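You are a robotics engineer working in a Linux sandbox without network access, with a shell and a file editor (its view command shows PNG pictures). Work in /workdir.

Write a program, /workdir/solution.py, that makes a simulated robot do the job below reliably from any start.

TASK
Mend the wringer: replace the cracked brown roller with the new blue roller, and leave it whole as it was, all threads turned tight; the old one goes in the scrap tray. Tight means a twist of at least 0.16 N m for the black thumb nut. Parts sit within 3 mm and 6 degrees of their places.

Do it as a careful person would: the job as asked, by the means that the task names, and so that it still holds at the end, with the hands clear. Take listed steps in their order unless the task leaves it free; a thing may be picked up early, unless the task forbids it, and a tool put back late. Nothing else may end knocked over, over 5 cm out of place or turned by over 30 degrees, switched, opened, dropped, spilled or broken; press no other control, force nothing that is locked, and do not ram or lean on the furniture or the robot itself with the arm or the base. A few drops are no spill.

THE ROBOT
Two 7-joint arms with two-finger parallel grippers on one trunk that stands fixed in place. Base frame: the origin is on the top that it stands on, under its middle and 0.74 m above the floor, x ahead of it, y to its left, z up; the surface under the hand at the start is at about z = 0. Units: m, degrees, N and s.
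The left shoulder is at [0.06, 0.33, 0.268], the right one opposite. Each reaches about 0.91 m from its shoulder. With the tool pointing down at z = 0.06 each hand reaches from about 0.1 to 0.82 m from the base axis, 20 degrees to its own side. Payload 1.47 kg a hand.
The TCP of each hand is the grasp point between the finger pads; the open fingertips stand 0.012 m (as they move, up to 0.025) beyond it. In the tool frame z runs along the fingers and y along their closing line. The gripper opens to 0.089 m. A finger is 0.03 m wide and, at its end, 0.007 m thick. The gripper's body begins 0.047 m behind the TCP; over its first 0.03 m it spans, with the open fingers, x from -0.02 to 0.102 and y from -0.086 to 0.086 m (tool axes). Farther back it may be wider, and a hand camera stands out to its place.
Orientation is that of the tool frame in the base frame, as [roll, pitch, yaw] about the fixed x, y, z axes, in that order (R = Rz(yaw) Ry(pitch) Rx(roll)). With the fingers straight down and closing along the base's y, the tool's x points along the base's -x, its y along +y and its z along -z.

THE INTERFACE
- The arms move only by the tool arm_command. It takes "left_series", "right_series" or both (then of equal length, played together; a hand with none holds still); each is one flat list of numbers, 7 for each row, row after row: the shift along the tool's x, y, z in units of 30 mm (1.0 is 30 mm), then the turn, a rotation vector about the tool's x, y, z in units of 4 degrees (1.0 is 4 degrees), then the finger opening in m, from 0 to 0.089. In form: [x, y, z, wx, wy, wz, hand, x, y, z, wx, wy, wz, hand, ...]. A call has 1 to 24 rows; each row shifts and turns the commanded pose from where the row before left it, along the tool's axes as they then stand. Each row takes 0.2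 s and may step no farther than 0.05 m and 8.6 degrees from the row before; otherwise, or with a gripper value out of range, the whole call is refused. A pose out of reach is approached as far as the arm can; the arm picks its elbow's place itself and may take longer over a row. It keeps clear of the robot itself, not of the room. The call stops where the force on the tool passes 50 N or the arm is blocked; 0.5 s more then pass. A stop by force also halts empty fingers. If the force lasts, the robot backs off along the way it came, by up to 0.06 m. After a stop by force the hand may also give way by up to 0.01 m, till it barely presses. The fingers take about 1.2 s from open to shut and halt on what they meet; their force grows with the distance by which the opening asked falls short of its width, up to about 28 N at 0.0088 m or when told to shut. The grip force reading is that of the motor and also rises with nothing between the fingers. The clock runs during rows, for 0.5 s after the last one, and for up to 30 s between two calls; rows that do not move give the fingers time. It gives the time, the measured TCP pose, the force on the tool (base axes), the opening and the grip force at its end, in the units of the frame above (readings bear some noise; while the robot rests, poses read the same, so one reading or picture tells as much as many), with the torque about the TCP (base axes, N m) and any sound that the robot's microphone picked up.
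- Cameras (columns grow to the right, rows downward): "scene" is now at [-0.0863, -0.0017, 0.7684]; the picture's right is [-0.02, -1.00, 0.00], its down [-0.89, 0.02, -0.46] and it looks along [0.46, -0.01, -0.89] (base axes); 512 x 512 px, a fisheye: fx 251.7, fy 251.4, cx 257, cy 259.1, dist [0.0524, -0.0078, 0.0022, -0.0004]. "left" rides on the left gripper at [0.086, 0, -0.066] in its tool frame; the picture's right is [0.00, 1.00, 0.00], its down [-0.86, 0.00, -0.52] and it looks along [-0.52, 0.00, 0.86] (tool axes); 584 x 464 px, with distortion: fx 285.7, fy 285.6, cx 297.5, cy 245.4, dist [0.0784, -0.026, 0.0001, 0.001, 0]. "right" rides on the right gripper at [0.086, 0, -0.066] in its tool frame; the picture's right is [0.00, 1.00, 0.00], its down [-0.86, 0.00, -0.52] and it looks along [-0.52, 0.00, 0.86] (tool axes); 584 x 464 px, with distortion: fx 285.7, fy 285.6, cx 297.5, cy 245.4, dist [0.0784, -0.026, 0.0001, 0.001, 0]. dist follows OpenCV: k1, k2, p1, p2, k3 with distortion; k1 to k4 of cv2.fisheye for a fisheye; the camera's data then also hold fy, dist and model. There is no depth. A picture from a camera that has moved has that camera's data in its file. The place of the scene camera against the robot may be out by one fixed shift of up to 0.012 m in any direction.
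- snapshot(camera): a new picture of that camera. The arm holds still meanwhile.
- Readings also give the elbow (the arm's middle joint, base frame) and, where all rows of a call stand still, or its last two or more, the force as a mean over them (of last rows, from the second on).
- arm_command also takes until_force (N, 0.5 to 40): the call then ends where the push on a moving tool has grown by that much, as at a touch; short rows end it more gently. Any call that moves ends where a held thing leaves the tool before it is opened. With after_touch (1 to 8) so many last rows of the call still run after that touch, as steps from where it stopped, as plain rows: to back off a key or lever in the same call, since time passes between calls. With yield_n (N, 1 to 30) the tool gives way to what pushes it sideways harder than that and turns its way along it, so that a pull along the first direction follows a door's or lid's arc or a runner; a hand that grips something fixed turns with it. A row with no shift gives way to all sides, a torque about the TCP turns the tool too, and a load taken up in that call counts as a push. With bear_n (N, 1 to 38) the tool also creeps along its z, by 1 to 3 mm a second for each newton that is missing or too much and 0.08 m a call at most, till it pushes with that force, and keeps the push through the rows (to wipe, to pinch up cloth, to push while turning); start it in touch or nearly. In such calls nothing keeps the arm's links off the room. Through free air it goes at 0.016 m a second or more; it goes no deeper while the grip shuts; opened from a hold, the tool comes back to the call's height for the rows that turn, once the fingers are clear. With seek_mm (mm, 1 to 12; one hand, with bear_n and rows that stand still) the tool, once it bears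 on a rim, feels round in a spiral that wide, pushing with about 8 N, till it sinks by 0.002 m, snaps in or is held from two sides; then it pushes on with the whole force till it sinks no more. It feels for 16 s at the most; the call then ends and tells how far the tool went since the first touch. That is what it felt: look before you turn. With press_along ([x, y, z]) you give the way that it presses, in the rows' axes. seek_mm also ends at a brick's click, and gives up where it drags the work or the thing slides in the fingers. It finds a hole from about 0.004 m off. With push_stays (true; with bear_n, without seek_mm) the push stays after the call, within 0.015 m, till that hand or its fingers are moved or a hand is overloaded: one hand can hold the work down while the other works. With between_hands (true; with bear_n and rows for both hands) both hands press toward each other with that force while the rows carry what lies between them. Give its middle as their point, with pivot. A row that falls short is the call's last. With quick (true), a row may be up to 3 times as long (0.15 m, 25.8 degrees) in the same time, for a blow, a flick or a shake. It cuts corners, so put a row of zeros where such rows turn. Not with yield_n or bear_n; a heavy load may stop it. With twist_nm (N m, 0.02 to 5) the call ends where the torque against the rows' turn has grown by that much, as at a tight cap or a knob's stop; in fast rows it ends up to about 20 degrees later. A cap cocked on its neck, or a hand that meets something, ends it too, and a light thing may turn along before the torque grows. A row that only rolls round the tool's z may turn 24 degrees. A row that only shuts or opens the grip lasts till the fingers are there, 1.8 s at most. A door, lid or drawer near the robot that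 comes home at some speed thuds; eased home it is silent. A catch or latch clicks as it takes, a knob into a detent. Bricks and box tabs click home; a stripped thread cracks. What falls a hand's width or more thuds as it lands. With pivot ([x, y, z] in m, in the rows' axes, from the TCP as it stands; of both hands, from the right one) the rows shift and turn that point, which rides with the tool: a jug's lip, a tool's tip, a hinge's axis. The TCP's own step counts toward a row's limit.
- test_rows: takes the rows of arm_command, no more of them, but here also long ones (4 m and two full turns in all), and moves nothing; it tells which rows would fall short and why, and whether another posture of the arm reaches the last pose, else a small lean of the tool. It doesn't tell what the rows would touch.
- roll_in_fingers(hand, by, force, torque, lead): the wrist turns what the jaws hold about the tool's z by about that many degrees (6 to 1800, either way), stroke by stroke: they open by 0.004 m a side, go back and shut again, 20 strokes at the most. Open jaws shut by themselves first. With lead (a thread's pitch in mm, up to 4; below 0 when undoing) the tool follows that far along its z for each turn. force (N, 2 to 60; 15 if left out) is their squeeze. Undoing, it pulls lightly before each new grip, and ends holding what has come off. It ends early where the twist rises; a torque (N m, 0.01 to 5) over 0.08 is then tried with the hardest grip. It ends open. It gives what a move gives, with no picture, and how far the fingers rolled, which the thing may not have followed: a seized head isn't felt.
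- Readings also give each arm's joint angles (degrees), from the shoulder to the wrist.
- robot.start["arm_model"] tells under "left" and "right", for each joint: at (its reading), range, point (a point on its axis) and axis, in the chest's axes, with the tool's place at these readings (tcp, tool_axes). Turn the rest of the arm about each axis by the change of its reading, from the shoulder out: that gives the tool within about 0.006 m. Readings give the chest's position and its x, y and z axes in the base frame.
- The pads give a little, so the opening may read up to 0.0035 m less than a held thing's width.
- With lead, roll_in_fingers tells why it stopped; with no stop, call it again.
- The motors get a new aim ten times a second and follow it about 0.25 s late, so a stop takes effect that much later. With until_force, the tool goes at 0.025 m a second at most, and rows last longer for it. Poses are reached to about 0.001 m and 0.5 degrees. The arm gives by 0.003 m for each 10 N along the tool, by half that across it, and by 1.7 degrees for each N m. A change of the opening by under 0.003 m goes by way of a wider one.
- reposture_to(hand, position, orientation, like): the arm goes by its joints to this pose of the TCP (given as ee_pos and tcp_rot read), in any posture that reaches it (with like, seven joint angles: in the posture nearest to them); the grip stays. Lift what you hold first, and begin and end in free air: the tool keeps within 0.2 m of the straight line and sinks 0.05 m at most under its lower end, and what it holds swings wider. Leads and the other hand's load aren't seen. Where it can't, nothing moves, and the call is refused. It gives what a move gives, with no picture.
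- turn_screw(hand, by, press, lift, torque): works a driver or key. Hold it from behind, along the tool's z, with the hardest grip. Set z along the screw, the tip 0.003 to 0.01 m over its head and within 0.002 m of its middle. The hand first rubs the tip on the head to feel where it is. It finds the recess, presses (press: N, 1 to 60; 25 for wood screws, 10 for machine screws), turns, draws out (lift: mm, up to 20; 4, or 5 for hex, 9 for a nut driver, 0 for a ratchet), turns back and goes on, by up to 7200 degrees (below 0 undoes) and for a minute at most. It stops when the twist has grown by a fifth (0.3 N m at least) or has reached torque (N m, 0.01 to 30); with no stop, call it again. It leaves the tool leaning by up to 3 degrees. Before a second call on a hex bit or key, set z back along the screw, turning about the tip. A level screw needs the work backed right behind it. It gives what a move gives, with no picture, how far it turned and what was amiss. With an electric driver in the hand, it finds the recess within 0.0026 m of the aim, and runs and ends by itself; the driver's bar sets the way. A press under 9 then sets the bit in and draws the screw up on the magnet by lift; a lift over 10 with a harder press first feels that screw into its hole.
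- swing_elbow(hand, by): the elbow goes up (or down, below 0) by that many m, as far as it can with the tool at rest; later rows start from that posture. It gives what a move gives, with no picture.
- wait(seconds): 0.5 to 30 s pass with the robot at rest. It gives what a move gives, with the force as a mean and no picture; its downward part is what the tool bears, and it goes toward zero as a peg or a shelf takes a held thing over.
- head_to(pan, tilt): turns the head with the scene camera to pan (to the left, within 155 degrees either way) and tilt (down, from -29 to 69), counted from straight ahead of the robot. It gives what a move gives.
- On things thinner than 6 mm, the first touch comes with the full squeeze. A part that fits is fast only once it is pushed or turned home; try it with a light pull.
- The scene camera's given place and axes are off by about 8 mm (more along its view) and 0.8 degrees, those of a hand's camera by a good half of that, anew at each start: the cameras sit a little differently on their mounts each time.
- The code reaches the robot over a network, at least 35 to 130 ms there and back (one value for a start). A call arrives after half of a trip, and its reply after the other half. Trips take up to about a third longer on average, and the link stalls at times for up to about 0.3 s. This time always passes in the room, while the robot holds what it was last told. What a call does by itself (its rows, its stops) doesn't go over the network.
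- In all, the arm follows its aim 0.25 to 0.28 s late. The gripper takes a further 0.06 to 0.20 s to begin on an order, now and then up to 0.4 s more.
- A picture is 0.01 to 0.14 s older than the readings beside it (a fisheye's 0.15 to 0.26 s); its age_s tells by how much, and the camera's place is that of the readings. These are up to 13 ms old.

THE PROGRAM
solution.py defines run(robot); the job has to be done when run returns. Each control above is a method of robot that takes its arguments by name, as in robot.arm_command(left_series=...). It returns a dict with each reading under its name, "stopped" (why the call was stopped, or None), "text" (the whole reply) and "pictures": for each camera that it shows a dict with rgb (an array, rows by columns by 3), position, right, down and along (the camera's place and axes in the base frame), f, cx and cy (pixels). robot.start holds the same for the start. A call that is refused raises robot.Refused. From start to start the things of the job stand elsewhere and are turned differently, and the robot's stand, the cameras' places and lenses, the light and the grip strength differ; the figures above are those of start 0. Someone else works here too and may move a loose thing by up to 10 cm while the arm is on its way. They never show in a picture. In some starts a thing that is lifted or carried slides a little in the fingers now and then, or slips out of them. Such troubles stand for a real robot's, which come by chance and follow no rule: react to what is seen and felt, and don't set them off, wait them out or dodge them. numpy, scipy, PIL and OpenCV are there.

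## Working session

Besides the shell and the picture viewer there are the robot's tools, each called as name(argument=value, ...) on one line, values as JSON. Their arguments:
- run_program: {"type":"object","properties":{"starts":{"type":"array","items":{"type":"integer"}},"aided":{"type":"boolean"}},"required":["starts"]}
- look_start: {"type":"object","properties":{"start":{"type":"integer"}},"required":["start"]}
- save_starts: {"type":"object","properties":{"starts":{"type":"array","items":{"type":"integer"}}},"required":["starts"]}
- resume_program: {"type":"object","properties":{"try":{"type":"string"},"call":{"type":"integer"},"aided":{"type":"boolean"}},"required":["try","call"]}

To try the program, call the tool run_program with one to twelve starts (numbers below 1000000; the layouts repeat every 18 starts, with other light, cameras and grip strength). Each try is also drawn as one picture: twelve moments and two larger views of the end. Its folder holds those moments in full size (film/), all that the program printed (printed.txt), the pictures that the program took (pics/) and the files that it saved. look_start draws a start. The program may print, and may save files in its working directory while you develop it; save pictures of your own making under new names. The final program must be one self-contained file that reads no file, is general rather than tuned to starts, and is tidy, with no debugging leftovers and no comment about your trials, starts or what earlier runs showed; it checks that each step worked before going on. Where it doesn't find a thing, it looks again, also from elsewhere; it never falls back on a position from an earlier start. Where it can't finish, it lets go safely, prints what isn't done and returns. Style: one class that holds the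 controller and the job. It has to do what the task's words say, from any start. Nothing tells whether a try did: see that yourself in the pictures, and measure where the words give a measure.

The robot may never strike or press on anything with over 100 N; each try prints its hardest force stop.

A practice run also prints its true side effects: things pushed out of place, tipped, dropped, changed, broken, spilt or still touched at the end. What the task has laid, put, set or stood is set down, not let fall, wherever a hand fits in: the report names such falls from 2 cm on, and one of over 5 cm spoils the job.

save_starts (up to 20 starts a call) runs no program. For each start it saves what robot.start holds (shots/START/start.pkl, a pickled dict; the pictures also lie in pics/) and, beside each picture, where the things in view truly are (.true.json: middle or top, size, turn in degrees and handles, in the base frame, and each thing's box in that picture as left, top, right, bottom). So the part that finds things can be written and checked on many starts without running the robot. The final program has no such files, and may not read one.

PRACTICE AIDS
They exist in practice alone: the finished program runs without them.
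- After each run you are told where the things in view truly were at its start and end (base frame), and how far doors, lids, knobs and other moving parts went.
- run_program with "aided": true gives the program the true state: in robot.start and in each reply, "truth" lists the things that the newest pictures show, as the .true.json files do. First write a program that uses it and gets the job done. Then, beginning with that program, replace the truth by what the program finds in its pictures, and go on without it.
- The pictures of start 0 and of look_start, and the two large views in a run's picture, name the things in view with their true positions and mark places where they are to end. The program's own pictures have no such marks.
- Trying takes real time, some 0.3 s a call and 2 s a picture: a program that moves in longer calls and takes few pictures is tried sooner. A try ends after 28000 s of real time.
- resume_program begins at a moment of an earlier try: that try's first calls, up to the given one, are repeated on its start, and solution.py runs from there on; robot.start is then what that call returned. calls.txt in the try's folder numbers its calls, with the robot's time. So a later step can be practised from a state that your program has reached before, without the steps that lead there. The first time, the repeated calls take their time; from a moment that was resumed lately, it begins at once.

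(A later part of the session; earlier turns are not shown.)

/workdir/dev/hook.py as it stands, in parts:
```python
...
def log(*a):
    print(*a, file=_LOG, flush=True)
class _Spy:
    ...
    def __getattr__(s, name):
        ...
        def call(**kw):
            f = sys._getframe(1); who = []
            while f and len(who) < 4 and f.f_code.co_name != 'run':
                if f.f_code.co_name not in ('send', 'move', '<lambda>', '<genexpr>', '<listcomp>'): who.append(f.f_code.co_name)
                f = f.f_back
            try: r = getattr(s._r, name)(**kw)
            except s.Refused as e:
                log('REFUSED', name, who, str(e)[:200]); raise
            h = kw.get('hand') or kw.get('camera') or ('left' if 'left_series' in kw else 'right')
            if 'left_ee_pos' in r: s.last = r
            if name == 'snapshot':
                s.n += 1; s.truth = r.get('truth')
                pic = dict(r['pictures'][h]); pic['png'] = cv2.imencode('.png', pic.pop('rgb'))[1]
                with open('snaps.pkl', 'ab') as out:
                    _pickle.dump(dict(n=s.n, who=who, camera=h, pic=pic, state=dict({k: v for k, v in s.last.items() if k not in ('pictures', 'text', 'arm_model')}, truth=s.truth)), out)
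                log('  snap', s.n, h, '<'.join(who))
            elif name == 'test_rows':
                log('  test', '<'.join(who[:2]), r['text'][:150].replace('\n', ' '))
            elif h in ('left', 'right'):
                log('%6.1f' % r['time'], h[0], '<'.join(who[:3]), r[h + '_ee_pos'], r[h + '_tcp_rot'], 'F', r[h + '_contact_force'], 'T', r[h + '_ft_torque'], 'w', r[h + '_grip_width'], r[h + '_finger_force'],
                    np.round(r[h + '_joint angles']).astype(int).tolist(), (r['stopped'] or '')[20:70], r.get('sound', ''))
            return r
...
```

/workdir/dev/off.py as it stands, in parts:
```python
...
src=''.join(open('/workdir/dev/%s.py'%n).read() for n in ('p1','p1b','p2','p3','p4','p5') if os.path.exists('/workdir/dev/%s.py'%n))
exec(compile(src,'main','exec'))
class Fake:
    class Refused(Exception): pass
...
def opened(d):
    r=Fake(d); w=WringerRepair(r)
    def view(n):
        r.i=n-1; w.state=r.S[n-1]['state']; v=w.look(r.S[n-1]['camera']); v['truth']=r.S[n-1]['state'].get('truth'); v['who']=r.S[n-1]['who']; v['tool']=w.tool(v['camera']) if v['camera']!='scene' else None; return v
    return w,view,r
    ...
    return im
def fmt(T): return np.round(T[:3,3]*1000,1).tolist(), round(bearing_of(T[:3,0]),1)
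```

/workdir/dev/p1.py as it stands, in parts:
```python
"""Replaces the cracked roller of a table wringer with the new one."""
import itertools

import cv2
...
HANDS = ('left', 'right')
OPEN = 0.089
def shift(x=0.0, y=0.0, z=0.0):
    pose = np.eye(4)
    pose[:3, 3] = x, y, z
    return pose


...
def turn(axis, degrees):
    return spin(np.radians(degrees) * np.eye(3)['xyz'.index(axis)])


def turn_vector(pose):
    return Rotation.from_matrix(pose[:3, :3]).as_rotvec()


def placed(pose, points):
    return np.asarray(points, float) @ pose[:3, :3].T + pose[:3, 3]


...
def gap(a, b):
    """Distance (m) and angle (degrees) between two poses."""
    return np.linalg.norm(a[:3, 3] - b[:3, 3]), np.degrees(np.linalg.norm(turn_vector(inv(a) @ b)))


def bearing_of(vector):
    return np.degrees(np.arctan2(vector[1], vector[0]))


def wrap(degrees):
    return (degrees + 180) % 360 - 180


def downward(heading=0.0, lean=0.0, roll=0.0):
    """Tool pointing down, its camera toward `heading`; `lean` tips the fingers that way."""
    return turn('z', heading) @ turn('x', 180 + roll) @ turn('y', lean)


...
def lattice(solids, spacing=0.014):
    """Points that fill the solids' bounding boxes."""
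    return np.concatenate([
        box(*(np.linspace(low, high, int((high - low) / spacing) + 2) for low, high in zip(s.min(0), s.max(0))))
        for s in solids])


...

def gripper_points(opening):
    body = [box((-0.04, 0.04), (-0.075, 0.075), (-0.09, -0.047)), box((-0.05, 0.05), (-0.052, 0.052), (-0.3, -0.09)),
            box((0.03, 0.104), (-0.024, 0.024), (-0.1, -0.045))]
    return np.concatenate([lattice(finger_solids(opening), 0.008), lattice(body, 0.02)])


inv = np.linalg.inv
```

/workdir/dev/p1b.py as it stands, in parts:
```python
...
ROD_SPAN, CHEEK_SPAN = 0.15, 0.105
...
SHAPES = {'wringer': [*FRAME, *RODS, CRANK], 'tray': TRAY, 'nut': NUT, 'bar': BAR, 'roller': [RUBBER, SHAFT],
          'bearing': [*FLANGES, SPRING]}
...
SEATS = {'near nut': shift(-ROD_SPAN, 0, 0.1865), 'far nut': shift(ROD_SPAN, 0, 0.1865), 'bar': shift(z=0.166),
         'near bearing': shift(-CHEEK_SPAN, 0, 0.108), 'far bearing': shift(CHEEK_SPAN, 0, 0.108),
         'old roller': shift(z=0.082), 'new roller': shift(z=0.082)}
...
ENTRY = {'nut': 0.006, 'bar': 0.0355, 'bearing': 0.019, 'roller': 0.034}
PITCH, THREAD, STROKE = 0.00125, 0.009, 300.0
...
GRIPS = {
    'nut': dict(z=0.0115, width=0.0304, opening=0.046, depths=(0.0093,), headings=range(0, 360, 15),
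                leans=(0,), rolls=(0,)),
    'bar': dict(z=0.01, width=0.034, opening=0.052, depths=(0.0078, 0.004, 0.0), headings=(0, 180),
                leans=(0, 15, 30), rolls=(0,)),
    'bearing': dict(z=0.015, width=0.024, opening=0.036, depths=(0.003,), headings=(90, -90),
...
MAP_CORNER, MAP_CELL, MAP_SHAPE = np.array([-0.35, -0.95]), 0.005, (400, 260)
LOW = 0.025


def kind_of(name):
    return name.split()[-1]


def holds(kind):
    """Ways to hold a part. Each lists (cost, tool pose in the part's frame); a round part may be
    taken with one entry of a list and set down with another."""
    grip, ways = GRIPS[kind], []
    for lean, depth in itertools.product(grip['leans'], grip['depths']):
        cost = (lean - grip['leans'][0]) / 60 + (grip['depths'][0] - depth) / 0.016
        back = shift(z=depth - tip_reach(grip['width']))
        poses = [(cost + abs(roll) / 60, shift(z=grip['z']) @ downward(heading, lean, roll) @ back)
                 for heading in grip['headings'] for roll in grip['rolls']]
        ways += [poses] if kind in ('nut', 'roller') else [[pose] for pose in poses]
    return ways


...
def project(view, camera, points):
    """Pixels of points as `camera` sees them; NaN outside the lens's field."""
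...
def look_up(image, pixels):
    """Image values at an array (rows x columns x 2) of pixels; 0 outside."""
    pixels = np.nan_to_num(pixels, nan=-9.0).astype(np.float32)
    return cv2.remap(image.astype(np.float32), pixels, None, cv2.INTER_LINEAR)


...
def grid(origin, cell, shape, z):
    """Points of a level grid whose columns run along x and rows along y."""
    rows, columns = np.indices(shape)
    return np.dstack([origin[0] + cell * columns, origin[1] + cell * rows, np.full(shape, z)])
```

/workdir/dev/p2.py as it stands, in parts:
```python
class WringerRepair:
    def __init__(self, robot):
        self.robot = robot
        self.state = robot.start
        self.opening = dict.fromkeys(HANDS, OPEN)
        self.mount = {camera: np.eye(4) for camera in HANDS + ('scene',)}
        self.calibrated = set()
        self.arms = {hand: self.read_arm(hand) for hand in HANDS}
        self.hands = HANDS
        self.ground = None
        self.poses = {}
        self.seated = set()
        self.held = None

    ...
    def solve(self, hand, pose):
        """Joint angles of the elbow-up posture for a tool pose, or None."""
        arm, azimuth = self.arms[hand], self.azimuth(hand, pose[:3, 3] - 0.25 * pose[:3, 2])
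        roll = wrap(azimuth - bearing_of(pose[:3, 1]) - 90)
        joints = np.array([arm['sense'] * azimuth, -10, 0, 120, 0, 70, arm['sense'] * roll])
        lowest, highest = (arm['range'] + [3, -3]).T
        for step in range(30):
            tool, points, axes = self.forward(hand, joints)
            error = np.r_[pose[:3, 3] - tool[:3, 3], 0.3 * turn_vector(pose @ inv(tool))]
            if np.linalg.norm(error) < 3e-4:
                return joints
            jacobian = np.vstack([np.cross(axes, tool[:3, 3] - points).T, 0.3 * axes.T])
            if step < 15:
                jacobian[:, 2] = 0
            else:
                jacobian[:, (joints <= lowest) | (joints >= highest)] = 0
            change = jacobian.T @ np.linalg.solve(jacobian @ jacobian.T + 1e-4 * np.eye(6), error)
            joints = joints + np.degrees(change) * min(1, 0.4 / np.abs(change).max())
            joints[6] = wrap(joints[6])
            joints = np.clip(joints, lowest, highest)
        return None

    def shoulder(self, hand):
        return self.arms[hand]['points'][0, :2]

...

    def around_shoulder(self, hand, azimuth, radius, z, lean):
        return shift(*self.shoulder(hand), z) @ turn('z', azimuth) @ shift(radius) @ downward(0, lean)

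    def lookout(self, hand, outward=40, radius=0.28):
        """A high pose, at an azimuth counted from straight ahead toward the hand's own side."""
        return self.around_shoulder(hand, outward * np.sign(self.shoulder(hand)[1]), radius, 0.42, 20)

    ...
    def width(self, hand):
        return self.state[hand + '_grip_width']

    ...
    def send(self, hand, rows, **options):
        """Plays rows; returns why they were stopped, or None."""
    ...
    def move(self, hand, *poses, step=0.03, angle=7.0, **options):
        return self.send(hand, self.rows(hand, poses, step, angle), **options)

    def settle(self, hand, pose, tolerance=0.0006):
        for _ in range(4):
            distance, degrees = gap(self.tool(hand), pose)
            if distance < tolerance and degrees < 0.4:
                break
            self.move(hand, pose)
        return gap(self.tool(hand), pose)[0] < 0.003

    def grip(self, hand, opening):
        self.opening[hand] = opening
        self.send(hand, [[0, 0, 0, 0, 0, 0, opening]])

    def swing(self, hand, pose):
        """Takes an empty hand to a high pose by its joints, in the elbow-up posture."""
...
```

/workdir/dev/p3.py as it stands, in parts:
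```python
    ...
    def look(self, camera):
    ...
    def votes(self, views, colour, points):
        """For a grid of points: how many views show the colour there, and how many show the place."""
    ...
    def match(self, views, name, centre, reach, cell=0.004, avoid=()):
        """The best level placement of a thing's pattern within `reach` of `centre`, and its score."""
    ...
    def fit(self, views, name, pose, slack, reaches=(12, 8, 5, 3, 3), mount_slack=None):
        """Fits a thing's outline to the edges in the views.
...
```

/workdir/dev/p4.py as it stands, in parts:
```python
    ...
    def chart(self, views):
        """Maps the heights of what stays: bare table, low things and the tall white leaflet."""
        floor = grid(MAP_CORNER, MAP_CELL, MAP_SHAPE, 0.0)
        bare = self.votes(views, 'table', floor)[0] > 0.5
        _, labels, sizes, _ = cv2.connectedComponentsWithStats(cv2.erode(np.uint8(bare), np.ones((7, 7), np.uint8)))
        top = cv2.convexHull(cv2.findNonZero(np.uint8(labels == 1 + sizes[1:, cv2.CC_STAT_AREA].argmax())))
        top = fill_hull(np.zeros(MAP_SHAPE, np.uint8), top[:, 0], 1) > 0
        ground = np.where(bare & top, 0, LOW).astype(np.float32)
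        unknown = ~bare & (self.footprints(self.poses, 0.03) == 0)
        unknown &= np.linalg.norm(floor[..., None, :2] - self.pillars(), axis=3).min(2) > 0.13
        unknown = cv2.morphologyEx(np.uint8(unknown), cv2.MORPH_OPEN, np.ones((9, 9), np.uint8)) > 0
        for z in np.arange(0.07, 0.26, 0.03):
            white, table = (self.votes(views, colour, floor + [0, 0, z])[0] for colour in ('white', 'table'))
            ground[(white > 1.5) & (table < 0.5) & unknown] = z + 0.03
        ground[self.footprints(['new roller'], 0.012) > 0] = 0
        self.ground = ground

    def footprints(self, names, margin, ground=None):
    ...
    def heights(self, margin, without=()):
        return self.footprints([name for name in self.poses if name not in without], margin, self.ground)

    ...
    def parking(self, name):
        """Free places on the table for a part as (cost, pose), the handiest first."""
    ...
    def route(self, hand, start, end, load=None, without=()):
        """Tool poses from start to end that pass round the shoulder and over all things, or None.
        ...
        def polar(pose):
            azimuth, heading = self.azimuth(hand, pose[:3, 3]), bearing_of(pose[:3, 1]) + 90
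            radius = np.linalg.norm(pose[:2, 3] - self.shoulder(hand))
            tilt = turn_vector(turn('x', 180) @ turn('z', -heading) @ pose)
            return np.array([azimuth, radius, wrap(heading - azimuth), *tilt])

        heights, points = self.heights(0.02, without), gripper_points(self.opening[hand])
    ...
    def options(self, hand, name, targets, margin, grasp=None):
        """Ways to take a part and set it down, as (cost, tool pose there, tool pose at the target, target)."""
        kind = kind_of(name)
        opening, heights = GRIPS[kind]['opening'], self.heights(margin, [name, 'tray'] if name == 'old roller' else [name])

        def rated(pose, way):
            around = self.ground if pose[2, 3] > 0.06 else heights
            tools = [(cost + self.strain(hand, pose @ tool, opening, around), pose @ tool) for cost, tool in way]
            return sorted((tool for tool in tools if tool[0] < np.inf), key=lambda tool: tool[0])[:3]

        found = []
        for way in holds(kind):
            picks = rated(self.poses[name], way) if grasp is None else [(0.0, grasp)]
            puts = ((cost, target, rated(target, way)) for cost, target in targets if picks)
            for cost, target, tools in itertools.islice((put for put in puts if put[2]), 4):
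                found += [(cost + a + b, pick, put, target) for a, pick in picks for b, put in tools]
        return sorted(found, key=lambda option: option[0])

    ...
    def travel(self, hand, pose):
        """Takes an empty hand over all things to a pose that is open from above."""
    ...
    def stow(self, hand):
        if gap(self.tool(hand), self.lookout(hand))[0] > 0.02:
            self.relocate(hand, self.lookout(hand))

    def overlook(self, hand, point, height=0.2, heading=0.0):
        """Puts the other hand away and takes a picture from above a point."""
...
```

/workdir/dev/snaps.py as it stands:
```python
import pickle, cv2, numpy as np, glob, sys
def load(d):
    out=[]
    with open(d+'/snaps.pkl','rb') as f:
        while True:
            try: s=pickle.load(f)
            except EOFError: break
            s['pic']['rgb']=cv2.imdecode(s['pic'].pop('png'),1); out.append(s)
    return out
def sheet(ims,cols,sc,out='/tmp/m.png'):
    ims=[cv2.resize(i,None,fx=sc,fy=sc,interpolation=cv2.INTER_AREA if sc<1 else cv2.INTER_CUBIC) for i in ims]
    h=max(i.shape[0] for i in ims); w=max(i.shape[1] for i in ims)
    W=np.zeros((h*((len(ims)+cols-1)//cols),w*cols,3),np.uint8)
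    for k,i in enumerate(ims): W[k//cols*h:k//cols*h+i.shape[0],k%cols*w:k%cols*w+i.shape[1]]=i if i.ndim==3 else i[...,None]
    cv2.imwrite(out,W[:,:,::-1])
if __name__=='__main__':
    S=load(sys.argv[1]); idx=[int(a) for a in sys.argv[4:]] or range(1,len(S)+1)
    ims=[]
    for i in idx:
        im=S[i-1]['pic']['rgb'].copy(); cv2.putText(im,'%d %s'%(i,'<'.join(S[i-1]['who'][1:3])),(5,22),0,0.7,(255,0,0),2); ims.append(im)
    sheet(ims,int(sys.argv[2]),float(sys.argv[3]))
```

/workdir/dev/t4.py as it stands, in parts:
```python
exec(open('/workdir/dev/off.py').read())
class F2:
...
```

View /tmp/m.png

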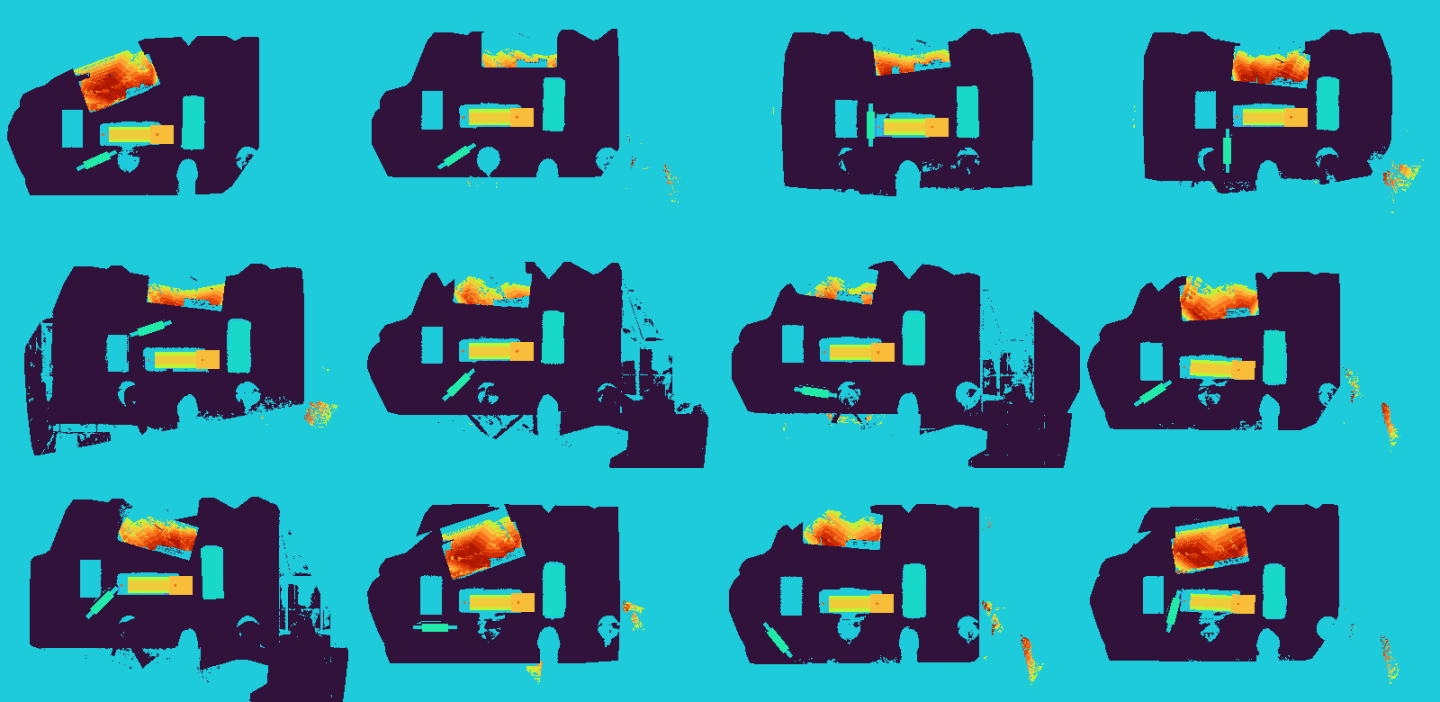

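```bash
cd /workdir; python3 - <<'E'
p=open('dev/p1.py').read()
p=p.replace("import itertools\n","import functools\nimport itertools\n").replace("def gripper_points(opening):","@functools.lru_cache\ndef gripper_points(opening):")
open('dev/p1.py','w').write(p)
p=open('dev/p2.py').read()
p=p.replace("        self.ground = None\n","        self.ground = np.full(MAP_SHAPE, LOW, np.float32)\n")
p=p.replace('''        arm, azimuth = self.arms[hand], self.azimuth(hand, pose[:3, 3] - 0.25 * pose[:3, 2])
''','''        arm, wrist = self.arms[hand], pose[:3, 3] - 0.25 * pose[:3, 2]
        if np.linalg.norm(wrist - arm['points'][1]) > 0.74:
            return None
        azimuth = self.azimuth(hand, wrist)
''')
open('dev/p2.py','w').write(p)
p=open('dev/p4.py').read()
p=p.replace('''        ground[self.footprints(['new roller'], 0.012) > 0] = 0
''','''        ground = np.where(unknown, cv2.dilate(ground, np.ones((9, 9), np.uint8)), ground)
        ground[self.footprints(['new roller'], 0.012) > 0] = 0
''')
open('dev/p4.py','w').write(p)
E
cat > dev/p5.py <<'E'

    # ---- finding things

    def survey(self):
        """Pictures of the whole table from both hands."""
        views = []
        for hand in HANDS:
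            self.grip(hand, OPEN)
            self.stow(hand)
        for hand in HANDS:
            for outward, radius in ((-10, 0.33), (-50, 0.33), (95, 0.25), (40, 0.28)):
                if self.swing(hand, self.lookout(hand, outward, radius)):
                    views.append(self.look(hand))
            self.stow(hand)
        return views

    def find_things(self):
        views = self.survey()
        self.state = self.robot.head_to(pan=0, tilt=60)
        overall = self.look('scene')
        for name in ('wringer', 'tray', 'new roller'):
            pose, score = self.match([overall, *views], name, TABLE_MIDDLE, 0.85, 0.006)
            note('found', name, fmt(pose), round(score, 2))
            if score < 0.4:
                views += [self.overlook(self.nearest_hand(pose), pose[:3, 3], 0.35)] + self.survey()
                pose, score = self.match(views, name, TABLE_MIDDLE, 0.85, 0.006)
            if score < 0.3:
                raise RuntimeError(f'the {name} is not to be seen')
            self.poses[name] = pose
        ends = [self.poses['wringer'] @ turn('z', yaw) for yaw in (0, 180)]
        self.poses['wringer'] = max(ends, key=lambda frame: self.handle_score(views, frame))
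        self.chart(views)
        self.fill_wringer()
        middle = (self.poses['wringer'] + self.poses['new roller'])[:2, 3] / 2
        self.hands = sorted(HANDS, key=lambda hand: np.linalg.norm(middle - self.shoulder(hand)))

    def handle_score(self, views, frame):
        """How well the views agree on a wooden crank handle at the frame's far end."""
        points = placed(frame, grid((0.19, -0.06), 0.004, (31, 9), 0.128))
        (wood, seen), (table, _) = self.votes(views, 'wood', points), self.votes(views, 'table', points)
        note('handle', ((wood - table).mean(1) / np.maximum(seen.mean(1), 2)).max())
        return ((wood - table).mean(1) / np.maximum(seen.mean(1), 2)).max()

    def fill_wringer(self):
        self.seated = set(SEATS) - {'new roller'}
        self.poses.update({name: self.seat(name) for name in self.seated})

    def seat(self, name):
        return self.poses['wringer'] @ SEATS[name]

    def nearest_hand(self, pose):
        near = np.linalg.norm(pose[:2, 3] - self.shoulder(self.hands[0])) < 0.7
        return self.hands[0] if near else min(HANDS, key=lambda hand: np.linalg.norm(pose[:2, 3] - self.shoulder(hand)))

    def circle(self, hand, pose, distance, stops=((-135, 0), (-45, 25), (45, 0), (135, 25))):
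        """Pictures of a nut from round about."""
        views, azimuth = [], self.azimuth(hand, pose[:3, 3])
        for heading, lean in stops:
            aim = shift(*pose[:3, 3]) @ shift(z=0.0135) @ downward(azimuth + heading, lean) @ shift(z=-distance)
            if views:
                self.move(hand, aim)
            else:
                self.travel(hand, aim)
            views.append(self.look(hand))
        return views

    def measure_wringer(self):
        """Measures the two nuts' places, and with them how the working hand's camera sits."""
        hand, rods = self.hands[0], {}
        for name in ('far nut', 'near nut'):
            pose, views = self.poses[name], []
            for distance in (0.05,) if self.calibrated else (0.13, 0.05):
                views += self.circle(hand, pose, distance)
                reaches = (20, 16, 10, 5, 3, 3) if distance > 0.1 else (10, 5, 3, 3)
                pose, support = self.fit(views, name, pose, (0.01, 0.01, 0.001, 0, 0, 0), reaches,
                                         None if self.calibrated else (0.004,) * 3 + (0.4,) * 3)
                note('rod', name, fmt(pose), round(support, 2))
            if support < 0.6:
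                raise RuntimeError(f'the {name} is not to be seen on the wringer')
            self.calibrated.add(hand)
            rods[name] = pose[:2, 3]
        span = rods['far nut'] - rods['near nut']
        if abs(np.linalg.norm(span) - 2 * ROD_SPAN) > 0.004:
            raise RuntimeError('the nuts are not where the wringer has its rods')
        self.poses['wringer'] = shift(*(rods['near nut'] + span / 2)) @ turn('z', bearing_of(span))
        note('wringer', fmt(self.poses['wringer']), np.linalg.norm(span))
        self.fill_wringer()

    def recognise(self, views, name, reach):
        """Pose and fit of the thing that lies on the table near its last known place."""
        known, kind = self.poses[name], kind_of(name)
        twins = [pose[:3, 3] for other, pose in self.poses.items()
                 if other != name and kind_of(other) == kind and other not in self.seated]
        found, score = self.match(views, name, known[:3, 3], reach, 0.002 if kind in ('nut', 'bearing') else 0.004, twins)
        last = bearing_of(known[:3, 0])
        yaws = {'nut': [last], 'bearing': last + np.arange(-75, 91, 15)}.get(kind, [bearing_of(found[:3, 0])])
        fits = [self.fit(views, name, shift(*found[:3, 3]) @ turn('z', last + wrap(2 * (yaw - last)) / 2), level_slack(name))
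                for yaw in yaws]
        pose, support = max(fits, key=lambda fit: fit[1])
        note('recognise', name, fmt(found), round(score, 2), fmt(pose), round(support, 2), 'moved', np.round(gap(pose, known), 4))
        return pose, support if score > 0.15 else 0.0

    def locate(self, name):
        """Looks for a loose thing where it was last, then all over the table. Returns the picture."""
        for attempt in range(5):
            known = self.poses[name]
            view = self.overlook(self.nearest_hand(known), known[:3, 3] * [1, 1, 0], 0.25 if kind_of(name) in ('bar', 'tray') else 0.17)
            pose, support = self.recognise([view], name, 0.15)
            if support > 0.4:
                self.poses[name] = pose
                if gap(pose, known)[0] < 0.04:
                    return view
            else:
                pose, support = self.recognise(self.survey(), name, 0.6)
                self.poses[name] = pose
        raise RuntimeError(f'the {name} is not to be found')

    # ---- handling parts

    def holding(self, hand, name):
        return abs(self.width(hand) - GRIPS[kind_of(name)]['width']) < 0.004

    def squeeze(self, hand, name):
        self.grip(hand, GRIPS[kind_of(name)]['width'] - 0.014)
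        return self.holding(hand, name)

    def let_go(self, hand, name):
        self.grip(hand, GRIPS[kind_of(name)]['opening'])
        self.held = None
        self.move(hand, shift(z=HOVER) @ self.tool(hand), step=0.015)

    def choose(self, name, targets):
        """A hand that can take a part to one of the targets, and its plan."""
        for hand in self.hands:
            if self.options(hand, name, targets[:60], 0.0):
                if gap(self.tool(hand), self.lookout(hand))[0] < 0.02 or name in self.seated:
                    self.overlook(hand, self.poses[name][:3, 3], 0.15)
                self.opening[hand] = GRIPS[kind_of(name)]['opening']
                plan = self.plan(hand, name, targets)
                if plan:
                    return hand, plan
        raise RuntimeError(f'no hand can move the {name}')

    def close_in(self, hand, name, pick, views):
        """Brings the fingers round a part and grips it; False if it has gone or is badly held."""
        nominal = inv(pick) @ self.poses[name]
        if not self.travel(hand, shift(z=HOVER) @ pick):
            return False
        if name not in self.seated:
            view = self.look(hand)
            pose, support = self.fit([view], name, self.poses[name], level_slack(name))
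            note('hover', name, fmt(pose), round(support, 2), np.round(gap(pose, self.poses[name]), 4))
            if support < 0.4 or gap(pose, self.poses[name])[0] > (0.004 if hand in self.calibrated else 0.012):
                return False
            views = [other for other in views if other['camera'] == hand] + [view]
            self.poses[name] = self.fit(views, name, pose, level_slack(name), (5, 3, 3))[0]
            pick = self.poses[name] @ inv(nominal)
        self.settle(hand, shift(z=HOVER) @ pick, 0.001)
        stopped = self.move(hand, shift(z=0.002) @ pick, step=0.005, until_force=6)
        if not stopped and self.settle(hand, pick) and self.squeeze(hand, name):
            pose, support = self.in_fingers(hand, name, self.poses[name])
            if name in self.seated or (support > 0.35 and gap(pose, self.poses[name])[0] < 0.005):
                self.held = hand, name, inv(self.tool(hand)) @ pose
                return True
        self.let_go(hand, name)
        return False

    def in_fingers(self, hand, name, pose):
        """Where a part lies that has just been gripped: the fingers fix all but its place along them."""
        tool, kind = self.tool(hand), kind_of(name)
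        across = tool[:3, 1]
        along = np.cross(across, [0, 0, 1])
        centre = placed(pose, [0, 0, GRIPS[kind]['z']])
        pose = shift(*across * (across @ (tool[:3, 3] - centre))) @ pose
        twist = (bearing_of(across) - bearing_of(pose[:3, 0]) + 45) % 90 - 45
        pose = pose @ turn('z', twist)
        seen, support = self.fit([self.look(hand)], name, pose, (0.006, 0.006, 0, 0, 0, 0), (16, 10, 5, 3, 3))
        note('in fingers', name, fmt(pose), fmt(seen), round(support, 2), 'along', round(1000 * along @ (seen - pose)[:3, 3], 2))
        return (pose if kind == 'bar' else shift(*along * (along @ (seen - pose)[:3, 3])) @ pose), support

    def carry(self, hand, name, put, above):
        """Lifts the held part and brings it to `above` over the tool pose `put`."""
        load = placed(self.held[2], lattice(SHAPES[kind_of(name)]))
        start, end = self.tool(hand), shift(z=above) @ put
        if name in self.seated and self.move(hand, shift(z=ENTRY[kind_of(name)] + 0.008) @ start, step=0.005, until_force=20):
            if self.holding(hand, name):
                raise RuntimeError(f'the {name} sticks in the wringer')
        self.seated.discard(name)
        path = self.route(hand, self.tool(hand), end, load, [name])
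        if path and self.holding(hand, name):
            self.move(hand, *path, end, step=0.025, angle=6)
        self.poses[name] = self.tool(hand) @ self.held[2]
        return self.holding(hand, name) and gap(self.tool(hand), end)[0] < 0.006

    def set_down(self, hand, name, put, target):
        self.settle(hand, shift(z=0.015) @ put, 0.001)
        touched = self.move(hand, shift(z=-0.006) @ put, step=0.003, until_force=2.5)
        if not self.holding(hand, name):
            return False
        note('set down', name, round(1000 * (self.tool(hand) - put)[2, 3], 1), bool(touched))
        self.poses[name] = shift(*(self.tool(hand) - put)[:2, 3]) @ target
        self.let_go(hand, name)
        return True

    def fit_in(self, hand, name, put):
        """Lowers a held part onto its rods or into its slots, feeling round where it catches."""
        entry, frame = ENTRY[kind_of(name)], self.poses['wringer']
        for offset in SEARCH:
            aim = shift(*frame[:3, :2] @ offset) @ put
            self.settle(hand, shift(z=entry + 0.008) @ aim, 0.0004)
            for force in (3, 8):
                self.move(hand, shift(z=-0.005) @ aim, step=0.003, until_force=force)
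                height = (self.tool(hand) - put)[2, 3]
                note('fit in', name, offset, force, round(1000 * height, 1), np.round(1000 * (self.tool(hand) - aim)[:2, 3], 1))
                if not self.holding(hand, name):
                    return False
                if height < min(0.007, entry / 2):
                    return True
        return False

    def dropped(self, hand, name):
        note('DROPPED', name, fmt(self.tool(hand)))
        self.poses[name] = shift(*self.tool(hand)[:2, 3]) @ turn('z', bearing_of(self.poses[name][:3, 0]))
        self.held = None
        self.grip(hand, OPEN)

    def deliver(self, hand, name, put, target):
        """Takes the held part to its target; False if it was lost or had to be laid aside."""
        into_wringer = target[2, 3] > 0.06
        if self.carry(hand, name, put, ENTRY[kind_of(name)] + 0.012 if into_wringer else 0.03):
            if not into_wringer and self.set_down(hand, name, put, target):
                return True
            if into_wringer and self.fit_in(hand, name, put):
                self.poses[name] = self.seat(name)
                self.seated.add(name)
                if kind_of(name) != 'nut':
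                    self.let_go(hand, name)
                return True
        if self.holding(hand, name):
            self.lay_aside(hand, name)
        else:
            self.dropped(hand, name)
        return False

    def lay_aside(self, hand, name):
        """Parks the part that a hand holds."""
        self.poses[name] = self.tool(hand) @ self.held[2]
        plan = self.plan(hand, name, self.parking(name), self.tool(hand))
        if not plan:
            raise RuntimeError(f'there is no place for the {name}')
        _, put, target = plan
        if not (self.carry(hand, name, put, 0.03) and self.set_down(hand, name, put, target)):
            if self.holding(hand, name):
                raise RuntimeError(f'the {name} cannot be laid aside')
            self.dropped(hand, name)
            self.locate(name)

    def transfer(self, name, targets):
        """Takes a part to one of the (cost, pose) that `targets()` lists. Returns the hand that did it."""
        for _ in range(8):
            views = [] if name in self.seated else [self.locate(name)]
            hand, (pick, put, target) = self.choose(name, targets())
            goal = put @ inv(pick) @ self.poses[name]
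            note('plan', name, hand, fmt(pick), np.round(pick[:3, 2], 2), fmt(put), np.round(put[:3, 2], 2))
            if self.close_in(hand, name, pick, views) and self.deliver(hand, name, goal @ inv(self.held[2]), target):
                return hand
        raise RuntimeError(f'the {name} could not be moved')

    # ---- the nuts

    def on_rod(self, hand, name, rise, heading):
        """Tool pose for a nut that stands `rise` above its seat; the heading counts from the arm's azimuth."""
        place = self.seat(name)[:3, 3]
        return shift(*place) @ shift(z=0.028 + rise) @ downward(self.azimuth(hand, place) + heading)

    def roll_to(self, hand, name, heading, pitch=0.0, **options):
        now = wrap(bearing_of(self.tool(hand)[:3, 1]) + 90 - self.azimuth(hand, self.seat(name)[:3, 3]))
        count = int(abs(now - heading) / 23.9) + 1
        step = (now - heading) / count
        return self.send(hand, [[0, 0, pitch * step / 360 / 0.03, 0, 0, step / 4, self.opening[hand]]] * count, **options)

    def comes_off(self, hand):
        start = self.tool(hand)
        if not self.move(hand, shift(z=0.007) @ start, step=0.002, until_force=4):
            return True
        self.move(hand, start)
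        return False

    def unscrew(self, name):
        hand, lead = self.hands[0], PITCH * STROKE / 360
        self.opening[hand] = GRIPS['nut']['opening']
        start = self.on_rod(hand, name, 0.0, -STROKE / 2)
        if not self.travel(hand, shift(z=0.03) @ start) or self.move(hand, start, step=0.005, until_force=8):
            raise RuntimeError(f'the fingers do not get round the {name}')
        for stroke in range(20):
            rise = min(stroke * lead, THREAD)
            self.settle(hand, self.on_rod(hand, name, rise, -STROKE / 2), 0.001)
            if not self.squeeze(hand, name):
                raise RuntimeError(f'the {name} is not between the fingers')
            self.roll_to(hand, name, STROKE / 2, PITCH)
            if rise > THREAD / 2 and self.comes_off(hand):
                self.held = hand, name, inv(holds('nut')[0][0][1])
                self.seated.discard(name)
                return self.lay_aside(hand, name)
            self.grip(hand, 0.042)
            self.roll_to(hand, name, -STROKE / 2)
        raise RuntimeError(f'the {name} does not come off')

    def screw_on(self, name):
        hand = self.transfer(name, lambda: [(0.0, shift(z=THREAD) @ self.seat(name))])
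        for stroke in range(1, 20):
            if self.roll_to(hand, name, -STROKE / 2, PITCH, twist_nm=0.12):
                break
            self.grip(hand, 0.042)
            self.roll_to(hand, name, STROKE / 2)
            self.settle(hand, self.on_rod(hand, name, max(THREAD - stroke * PITCH * STROKE / 360, 0), STROKE / 2), 0.001)
            if not self.squeeze(hand, name):
                raise RuntimeError(f'the {name} is not between the fingers')
        self.state = self.robot.roll_in_fingers(hand=hand, by=360, force=30, torque=0.25, lead=1000 * PITCH)
        note('tight', stroke, self.state['stopped'], self.state.get('fingers rolled'))
        self.let_go(hand, name)

    # ---- the job

    def seats_for(self, name):
        return [(0.0, self.seat(name)), (1.0, self.seat(name) @ turn('z', 180))]

    def mend(self):
        self.find_things()
        self.measure_wringer()
        for name in ('far nut', 'near nut'):
            self.unscrew(name)
        for name in ('bar', 'far bearing', 'near bearing'):
            self.transfer(name, lambda: self.parking(name))
        self.locate('tray')
        self.transfer('old roller', lambda: [(0.0, self.poses['tray'] @ shift(z=0.004))])
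        for name in ('new roller', 'near bearing', 'far bearing', 'bar'):
            self.transfer(name, lambda: self.seats_for(name))
        for name in ('near nut', 'far nut'):
            self.screw_on(name)
        for hand in HANDS:
            self.stow(hand)
E
python3 - <<'E'
p=open('/workdir/dev/p1b.py').read()
p=p.replace('''LOW = 0.025
''','''TABLE_MIDDLE = np.array([0.2, 0.0])
LOW, HOVER = 0.025, 0.055
SEARCH = [(0.0, 0.0)] + [(r * np.cos(a), r * np.sin(a)) for r in (0.0008, 0.0016) for a in np.radians([0, 180, 90, 270, 45, 225, 135, 315])]
''')
p=p.replace('''def holds(kind):''','''def level_slack(name):
    """How far a thing that lies flat may be off: along and across it (m), and in its heading (degrees)."""
    return 0.01, 0.01, 0, 0, 0, 0 if kind_of(name) == 'nut' else 8


def holds(kind):''')
open('/workdir/dev/p1b.py','w').write(p)
E
cat > dev/devrun.py <<'E'


def fmt(T): return np.round(T[:3, 3] * 1000, 1).tolist(), round(float(bearing_of(T[:3, 0])), 1)
def note(*a): log('#', *a)
def run(robot):
    import traceback
    robot = _Spy(robot); w = WringerRepair(robot); robot.w = w
    try:
        w.mend()
        print('done', w.state['time'])
    except Exception as e:
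        log(traceback.format_exc()); print('FAILED', repr(e), w.state['time'])
    w.look('scene')
E
cat > dev/mk.sh <<'E'
cd /workdir; cat dev/p1.py dev/p1b.py dev/p2.py dev/p3.py dev/p4.py dev/p5.py dev/hook.py ${1:-dev/devrun.py} > solution.py; python3 -m py_compile solution.py
E
python3 - <<'E'
p=open('/workdir/dev/hook.py').read()
p=p.replace("pic=pic, state=dict(","pic=pic, mem={k: getattr(getattr(s, '__dict__').get('w'), k, None) for k in ('mount', 'poses', 'calibrated', 'seated', 'held', 'opening', 'hands')}, state=dict(")
p=p.replace("                log('  snap', s.n, h, '<'.join(who))","""                log('  snap', s.n, h, '<'.join(who))
                if s.truth and who[1] not in ('survey', 'circle') and h != 'scene':
                    p = np.array(s.last[h + '_ee_pos'])
                    near = sorted([t for t in s.truth if 'centre' in t and t['name'][:5] not in ('white', 'leafl')], key=lambda t: np.linalg.norm((t['centre'] - p)[:2]))[:2]
                    log('  true', [(t['name'][-7:], t['centre'], t['yaw'], t['tilt']) for t in near])""")
open('/workdir/dev/hook.py','w').write(p)
p=open('/workdir/dev/off.py').read()
p=p.replace("exec(compile(src,'main','exec'))","exec(compile(src,'main','exec'))\ndef note(*a): print('#',*a)")
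p=p.replace("r.i=n-1; w.state=r.S[n-1]['state'];","r.i=n-1; w.state=r.S[n-1]['state']; w.__dict__.update({k:__import__('copy').deepcopy(x) for k,x in r.S[n-1].get('mem',{}).items() if x is not None});")
open('/workdir/dev/off.py','w').write(p)
E
sh dev/mk.sh; cat > /tmp/t.py <<'E'
exec(open('/workdir/dev/off.py').read())
P=pickle.load(open('/tmp/maps.pkl','rb'))
for s in (19,23,22):
    w,view,r=opened('/workdir/runs/009_start%d'%s); view(9)
    w.poses,w.ground=P[s]; w.fill_wringer(); w.reachable=lambda *a: True
    for name in ('far nut','near nut','bar','far bearing','near bearing','old roller','new roller'):
        t=time.time()
        T=w.seats_for(name) if name=='new roller' else [(0,w.poses['tray']@shift(z=.004))] if name=='old roller' else w.parking(name)
        w.opening['left']=GRIPS[kind_of(name)]['opening']
        pl=w.plan('left',name,T)
        if pl is None: print(s,name,'none',time.time()-t); del w.poses[name]; continue
        pick,put,tg=pl; load=placed(inv(pick)@w.poses[name],lattice(SHAPES[kind_of(name)])); path=w.route('left',pick,put,load,[name])
        print(s,name,fmt(pick),np.round(pick[:3,2],2),fmt(put),np.round(put[:3,2],2),'top',round(max(p[2,3] for p in path),3),len(path),round(time.time()-t,1))
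        w.poses[name]=tg; w.seated.discard(name)
E
python3 /tmp/t.py
```

```text
19 far nut ([200.0, 174.0, 213.4], np.float64(-45.0)) [-0. -0. -1.] ([350.0, 170.0, 26.9], np.float64(-30.0)) [-0. -0. -1.] top 0.246 9 0.4
19 near nut ([200.0, 474.0, 213.4], np.float64(45.0)) [ 0. -0. -1.] ([50.0, 690.0, 26.9], np.float64(90.0)) [ 0. -0. -1.] top 0.246 18 0.4
19 bar ([200.0, 324.0, 192.7], np.float64(90.0)) [ 0. -0. -1.] ([-70.0, 610.0, 26.7], np.float64(90.0)) [ 0. -0. -1.] top 0.246 42 0.7
19 far bearing ([211.7, 219.0, 141.7], np.float64(180.0)) [-0.53  0.   -0.85] ([355.8, 259.9, 33.7], np.float64(120.0)) [-0.26  0.46 -0.85] top 0.267 45 0.4
19 near bearing ([211.7, 429.0, 141.7], np.float64(180.0)) [-0.53  0.   -0.85] ([421.7, 690.0, 33.7], np.float64(180.0)) [-0.53  0.   -0.85] top 0.302 19 0.2
19 old roller none 1.5119965076446533
19 new roller ([55.3, 511.7, 26.8], np.float64(-66.0)) [ 0.11 -0.24 -0.97] ([201.7, 322.2, 108.5], np.float64(86.0)) [-0.25  0.26 -0.93] top 0.258 62 1.5Traceback (most recent call last):
  File "/tmp/t.py", line 4, in <module>
    w,view,r=opened('/workdir/runs/009_start%d'%s); view(9)
             ~~~~~~^^^^^^^^^^^^^^^^^^^^^^^^^^^^^^^
  File "<string>", line 12, in opened
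  File "<string>", line 9, in __init__
TypeError: 'numpy.ndarray' object is not callable
```

```bash
cd /workdir; python3 - <<'E'
p=open('dev/p4.py').read()
p=p.replace("ground[self.footprints(['new roller'], 0.012) > 0] = 0","ground[self.footprints(['new roller', 'tray'], 0.012) > 0] = 0")
p=p.replace("""                found += [(cost + a + b, pick, put, target) for a, pick in picks for b, put in tools]
""","""                found += [(cost + a + b + abs(self.heading(hand, pick) - self.heading(hand, put)) / 500, pick, put, target)
                          for a, pick in picks for b, put in tools]
""")
p=p.replace("""            azimuth, heading = self.azimuth(hand, pose[:3, 3]), bearing_of(pose[:3, 1]) + 90
            radius = np.linalg.norm(pose[:2, 3] - self.shoulder(hand))
            tilt = turn_vector(turn('x', 180) @ turn('z', -heading) @ pose)
            return np.array([azimuth, radius, wrap(heading - azimuth), *tilt])
""","""            azimuth, heading = self.azimuth(hand, pose[:3, 3]), self.heading(hand, pose)
            tilt = turn_vector(inv(downward(azimuth + heading)) @ pose)
            return np.array([azimuth, np.linalg.norm(pose[:2, 3] - self.shoulder(hand)), heading, *tilt])
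""")
open('dev/p4.py','w').write(p)
p=open('dev/p2.py').read()
p=p.replace('''    def around_shoulder(''','''    def heading(self, hand, pose):
        """Where the hand's camera points, counted from the arm's azimuth."""
        return wrap(bearing_of(pose[:3, 1]) + 90 - self.azimuth(hand, pose[:3, 3]))

    def around_shoulder(''',1)
open('dev/p2.py','w').write(p)
p=open('dev/p5.py').read()
p=p.replace('''    def roll_to(self, hand, name, heading, pitch=0.0, **options):
        now = wrap(bearing_of(self.tool(hand)[:3, 1]) + 90 - self.azimuth(hand, self.seat(name)[:3, 3]))
''','''    def roll_to(self, hand, heading, pitch=0.0, **options):
        now = self.heading(hand, self.tool(hand))
''').replace("self.roll_to(hand, name, ","self.roll_to(hand, ")
open('dev/p5.py','w').write(p)
E
sed -i 's/load=placed/ld=placed/; s/pick,put,load,/pick,put,ld,/; s/w.fill_wringer();/w.ground[w.footprints(["tray"],.012)>0]=0; w.fill_wringer();/; s/(19,23,22)/(32,23,22,29)/' /tmp/t.py; sed -i 's/round(bearing_of(T\[:3,0\]),1)/round(float(bearing_of(T[:3,0])),1)/' dev/off.py; python3 /tmp/t.py; sh dev/mk.sh
```

```text
32 far nut ([194.0, 174.0, 213.4], -45.0) [-0. -0. -1.] ([330.0, 110.0, 26.9], -30.0) [-0. -0. -1.] top 0.246 10 0.3
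32 near nut ([194.0, 474.0, 213.4], 45.0) [ 0. -0. -1.] ([350.0, 490.0, 26.9], 30.0) [ 0. -0. -1.] top 0.246 9 0.3
32 bar ([194.0, 324.0, 192.7], -90.0) [-0.  0. -1.] ([430.0, 290.0, 26.7], -90.0) [-0.  0. -1.] top 0.246 14 0.6
32 far bearing ([205.7, 219.0, 141.7], 180.0) [-0.53  0.   -0.85] ([340.1, 195.8, 33.7], -150.0) [-0.46 -0.26 -0.85] top 0.248 9 0.2
32 near bearing ([205.7, 429.0, 141.7], 180.0) [-0.53  0.   -0.85] ([355.8, 399.9, 33.7], 120.0) [-0.26  0.46 -0.85] top 0.248 11 0.2
32 old roller ([195.8, 324.0, 108.8], 90.0) [-0.26  0.   -0.97] ([266.0, -30.0, 31.0], -3.0) [-0. -0. -1.] top 0.186 32 1.0
32 new roller ([-10.0, 726.0, 27.0], 39.0) [ 0. -0. -1.] ([195.8, 324.0, 108.8], -90.0) [-0.26  0.   -0.97] top 0.177 57 1.3
23 far nut ([296.0, -126.0, 213.4], -75.0) [-0. -0. -1.] ([170.0, -130.0, 26.9], -165.0) [-0.  0. -1.] top 0.246 15 0.2
23 near nut ([296.0, 174.0, 213.4], -15.0) [-0. -0. -1.] ([410.0, 230.0, 26.9], 15.0) [ 0. -0. -1.] top 0.246 8 0.2
23 bar ([296.0, 24.0, 192.7], -90.0) [-0.  0. -1.] ([110.0, -30.0, 26.7], -120.0) [-0.  0. -1.] top 0.246 12 0.5
23 far bearing ([284.3, -81.0, 141.7], -0.0) [ 0.53 -0.   -0.85] ([178.3, -50.0, 33.7], -0.0) [ 0.53 -0.   -0.85] top 0.248 6 0.2
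23 near bearing ([284.3, 129.0, 141.7], -0.0) [ 0.53 -0.   -0.85] ([518.3, 290.0, 33.7], -0.0) [ 0.53 -0.   -0.85] top 0.248 15 0.3
23 old roller ([296.0, 24.0, 109.0], -90.0) [-0.  0. -1.] ([368.0, -329.1, 30.9], -3.0) [-0.01 -0.12 -0.99] top 0.248 20 0.5
23 new roller ([115.2, 223.0, 38.6], -176.0) [-0.26  0.25 -0.93] ([296.0, 29.2, 121.3], -90.0) [-0.   -0.26 -0.97] top 0.25 16 0.8
22 far nut ([242.0, -132.0, 213.4], -75.0) [-0. -0. -1.] ([390.0, -90.0, 26.9], -60.0) [-0. -0. -1.] top 0.246 8 0.4
22 near nut ([242.0, 168.0, 213.4], -45.0) [-0. -0. -1.] ([390.0, 130.0, 26.9], -30.0) [-0. -0. -1.] top 0.246 10 0.4
22 bar ([242.0, 18.0, 192.7], -90.0) [-0.  0. -1.] ([110.0, -30.0, 26.7], -90.0) [-0.  0. -1.] top 0.246 10 0.6
22 far bearing ([230.3, -87.0, 141.7], -0.0) [ 0.53 -0.   -0.85] ([398.3, 10.0, 33.7], -0.0) [ 0.53 -0.   -0.85] top 0.248 11 0.3
22 near bearing ([253.7, 123.0, 141.7], 180.0) [-0.53  0.   -0.85] ([460.1, 235.8, 33.7], -150.0) [-0.46 -0.26 -0.85] top 0.255 14 0.3
22 old roller ([242.0, 18.0, 109.0], -90.0) [-0.  0. -1.] ([326.0, -330.0, 31.0], 3.0) [ 0. -0. -1.] top 0.246 20 0.5
22 new roller none 0.03703117370605469
29 far nut ([296.0, 72.0, 213.4], -60.0) [-0. -0. -1.] ([170.0, -10.0, 26.9], -150.0) [-0.  0. -1.] top 0.246 15 0.2
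29 near nut ([296.0, 372.0, 213.4], 15.0) [ 0. -0. -1.] ([430.0, 410.0, 26.9], 15.0) [ 0. -0. -1.] top 0.246 9 0.3
29 bar ([296.0, 222.0, 192.7], -90.0) [-0.  0. -1.] ([490.0, 650.0, 26.7], -30.0) [-0. -0. -1.] top 0.325 23 0.7
29 far bearing ([307.7, 117.0, 141.7], 180.0) [-0.53  0.   -0.85] ([141.7, -90.0, 33.7], 180.0) [-0.53  0.   -0.85] top 0.253 15 0.3
29 near bearing ([307.7, 327.0, 141.7], 180.0) [-0.53  0.   -0.85] ([430.0, 341.7, 33.7], -90.0) [-0.   -0.53 -0.85] top 0.248 15 0.3
29 old roller ([296.9, 222.0, 108.9], 90.0) [-0.12  0.   -0.99] ([362.0, -132.0, 31.0], 3.0) [ 0. -0. -1.] top 0.315 17 0.5
29 new roller none 0.0805826187133789
```

```bash
cd /workdir; cat > /tmp/t2.py <<'E'
exec(open('/workdir/dev/off.py').read())
P=pickle.load(open('/tmp/maps.pkl','rb')); ims=[]
for s in (22,29,33,25):
    w,view,r=opened('/workdir/runs/009_start%d'%s)
    w.poses,w.ground=P[s]; p=w.poses['new roller'][:3,3]
    V=[view(i) for i in range(6,10)]
    v=min(V,key=lambda v:np.linalg.norm(v['stated'][:2,3]-p[:2]))
    G=grid(p[:2]-.15,.001,(300,300),0.01)
    im=look_up(v['rgb'],project(v,w.eye(v),G)).astype(np.uint8)
    H=w.heights(0); h=look_up(H,(G[...,:2]-MAP_CORNER)/MAP_CELL)
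    hm=cv2.applyColorMap(np.uint8(np.sqrt(h/0.32)*255),cv2.COLORMAP_TURBO)[:,:,::-1]
    ims+=[np.ascontiguousarray(a.transpose(1,0,2)[::-1,::-1]) for a in (im,hm)]
sheet(ims,4,1.1)
E
python3 /tmp/t2.py
```

```text
(no output)
```

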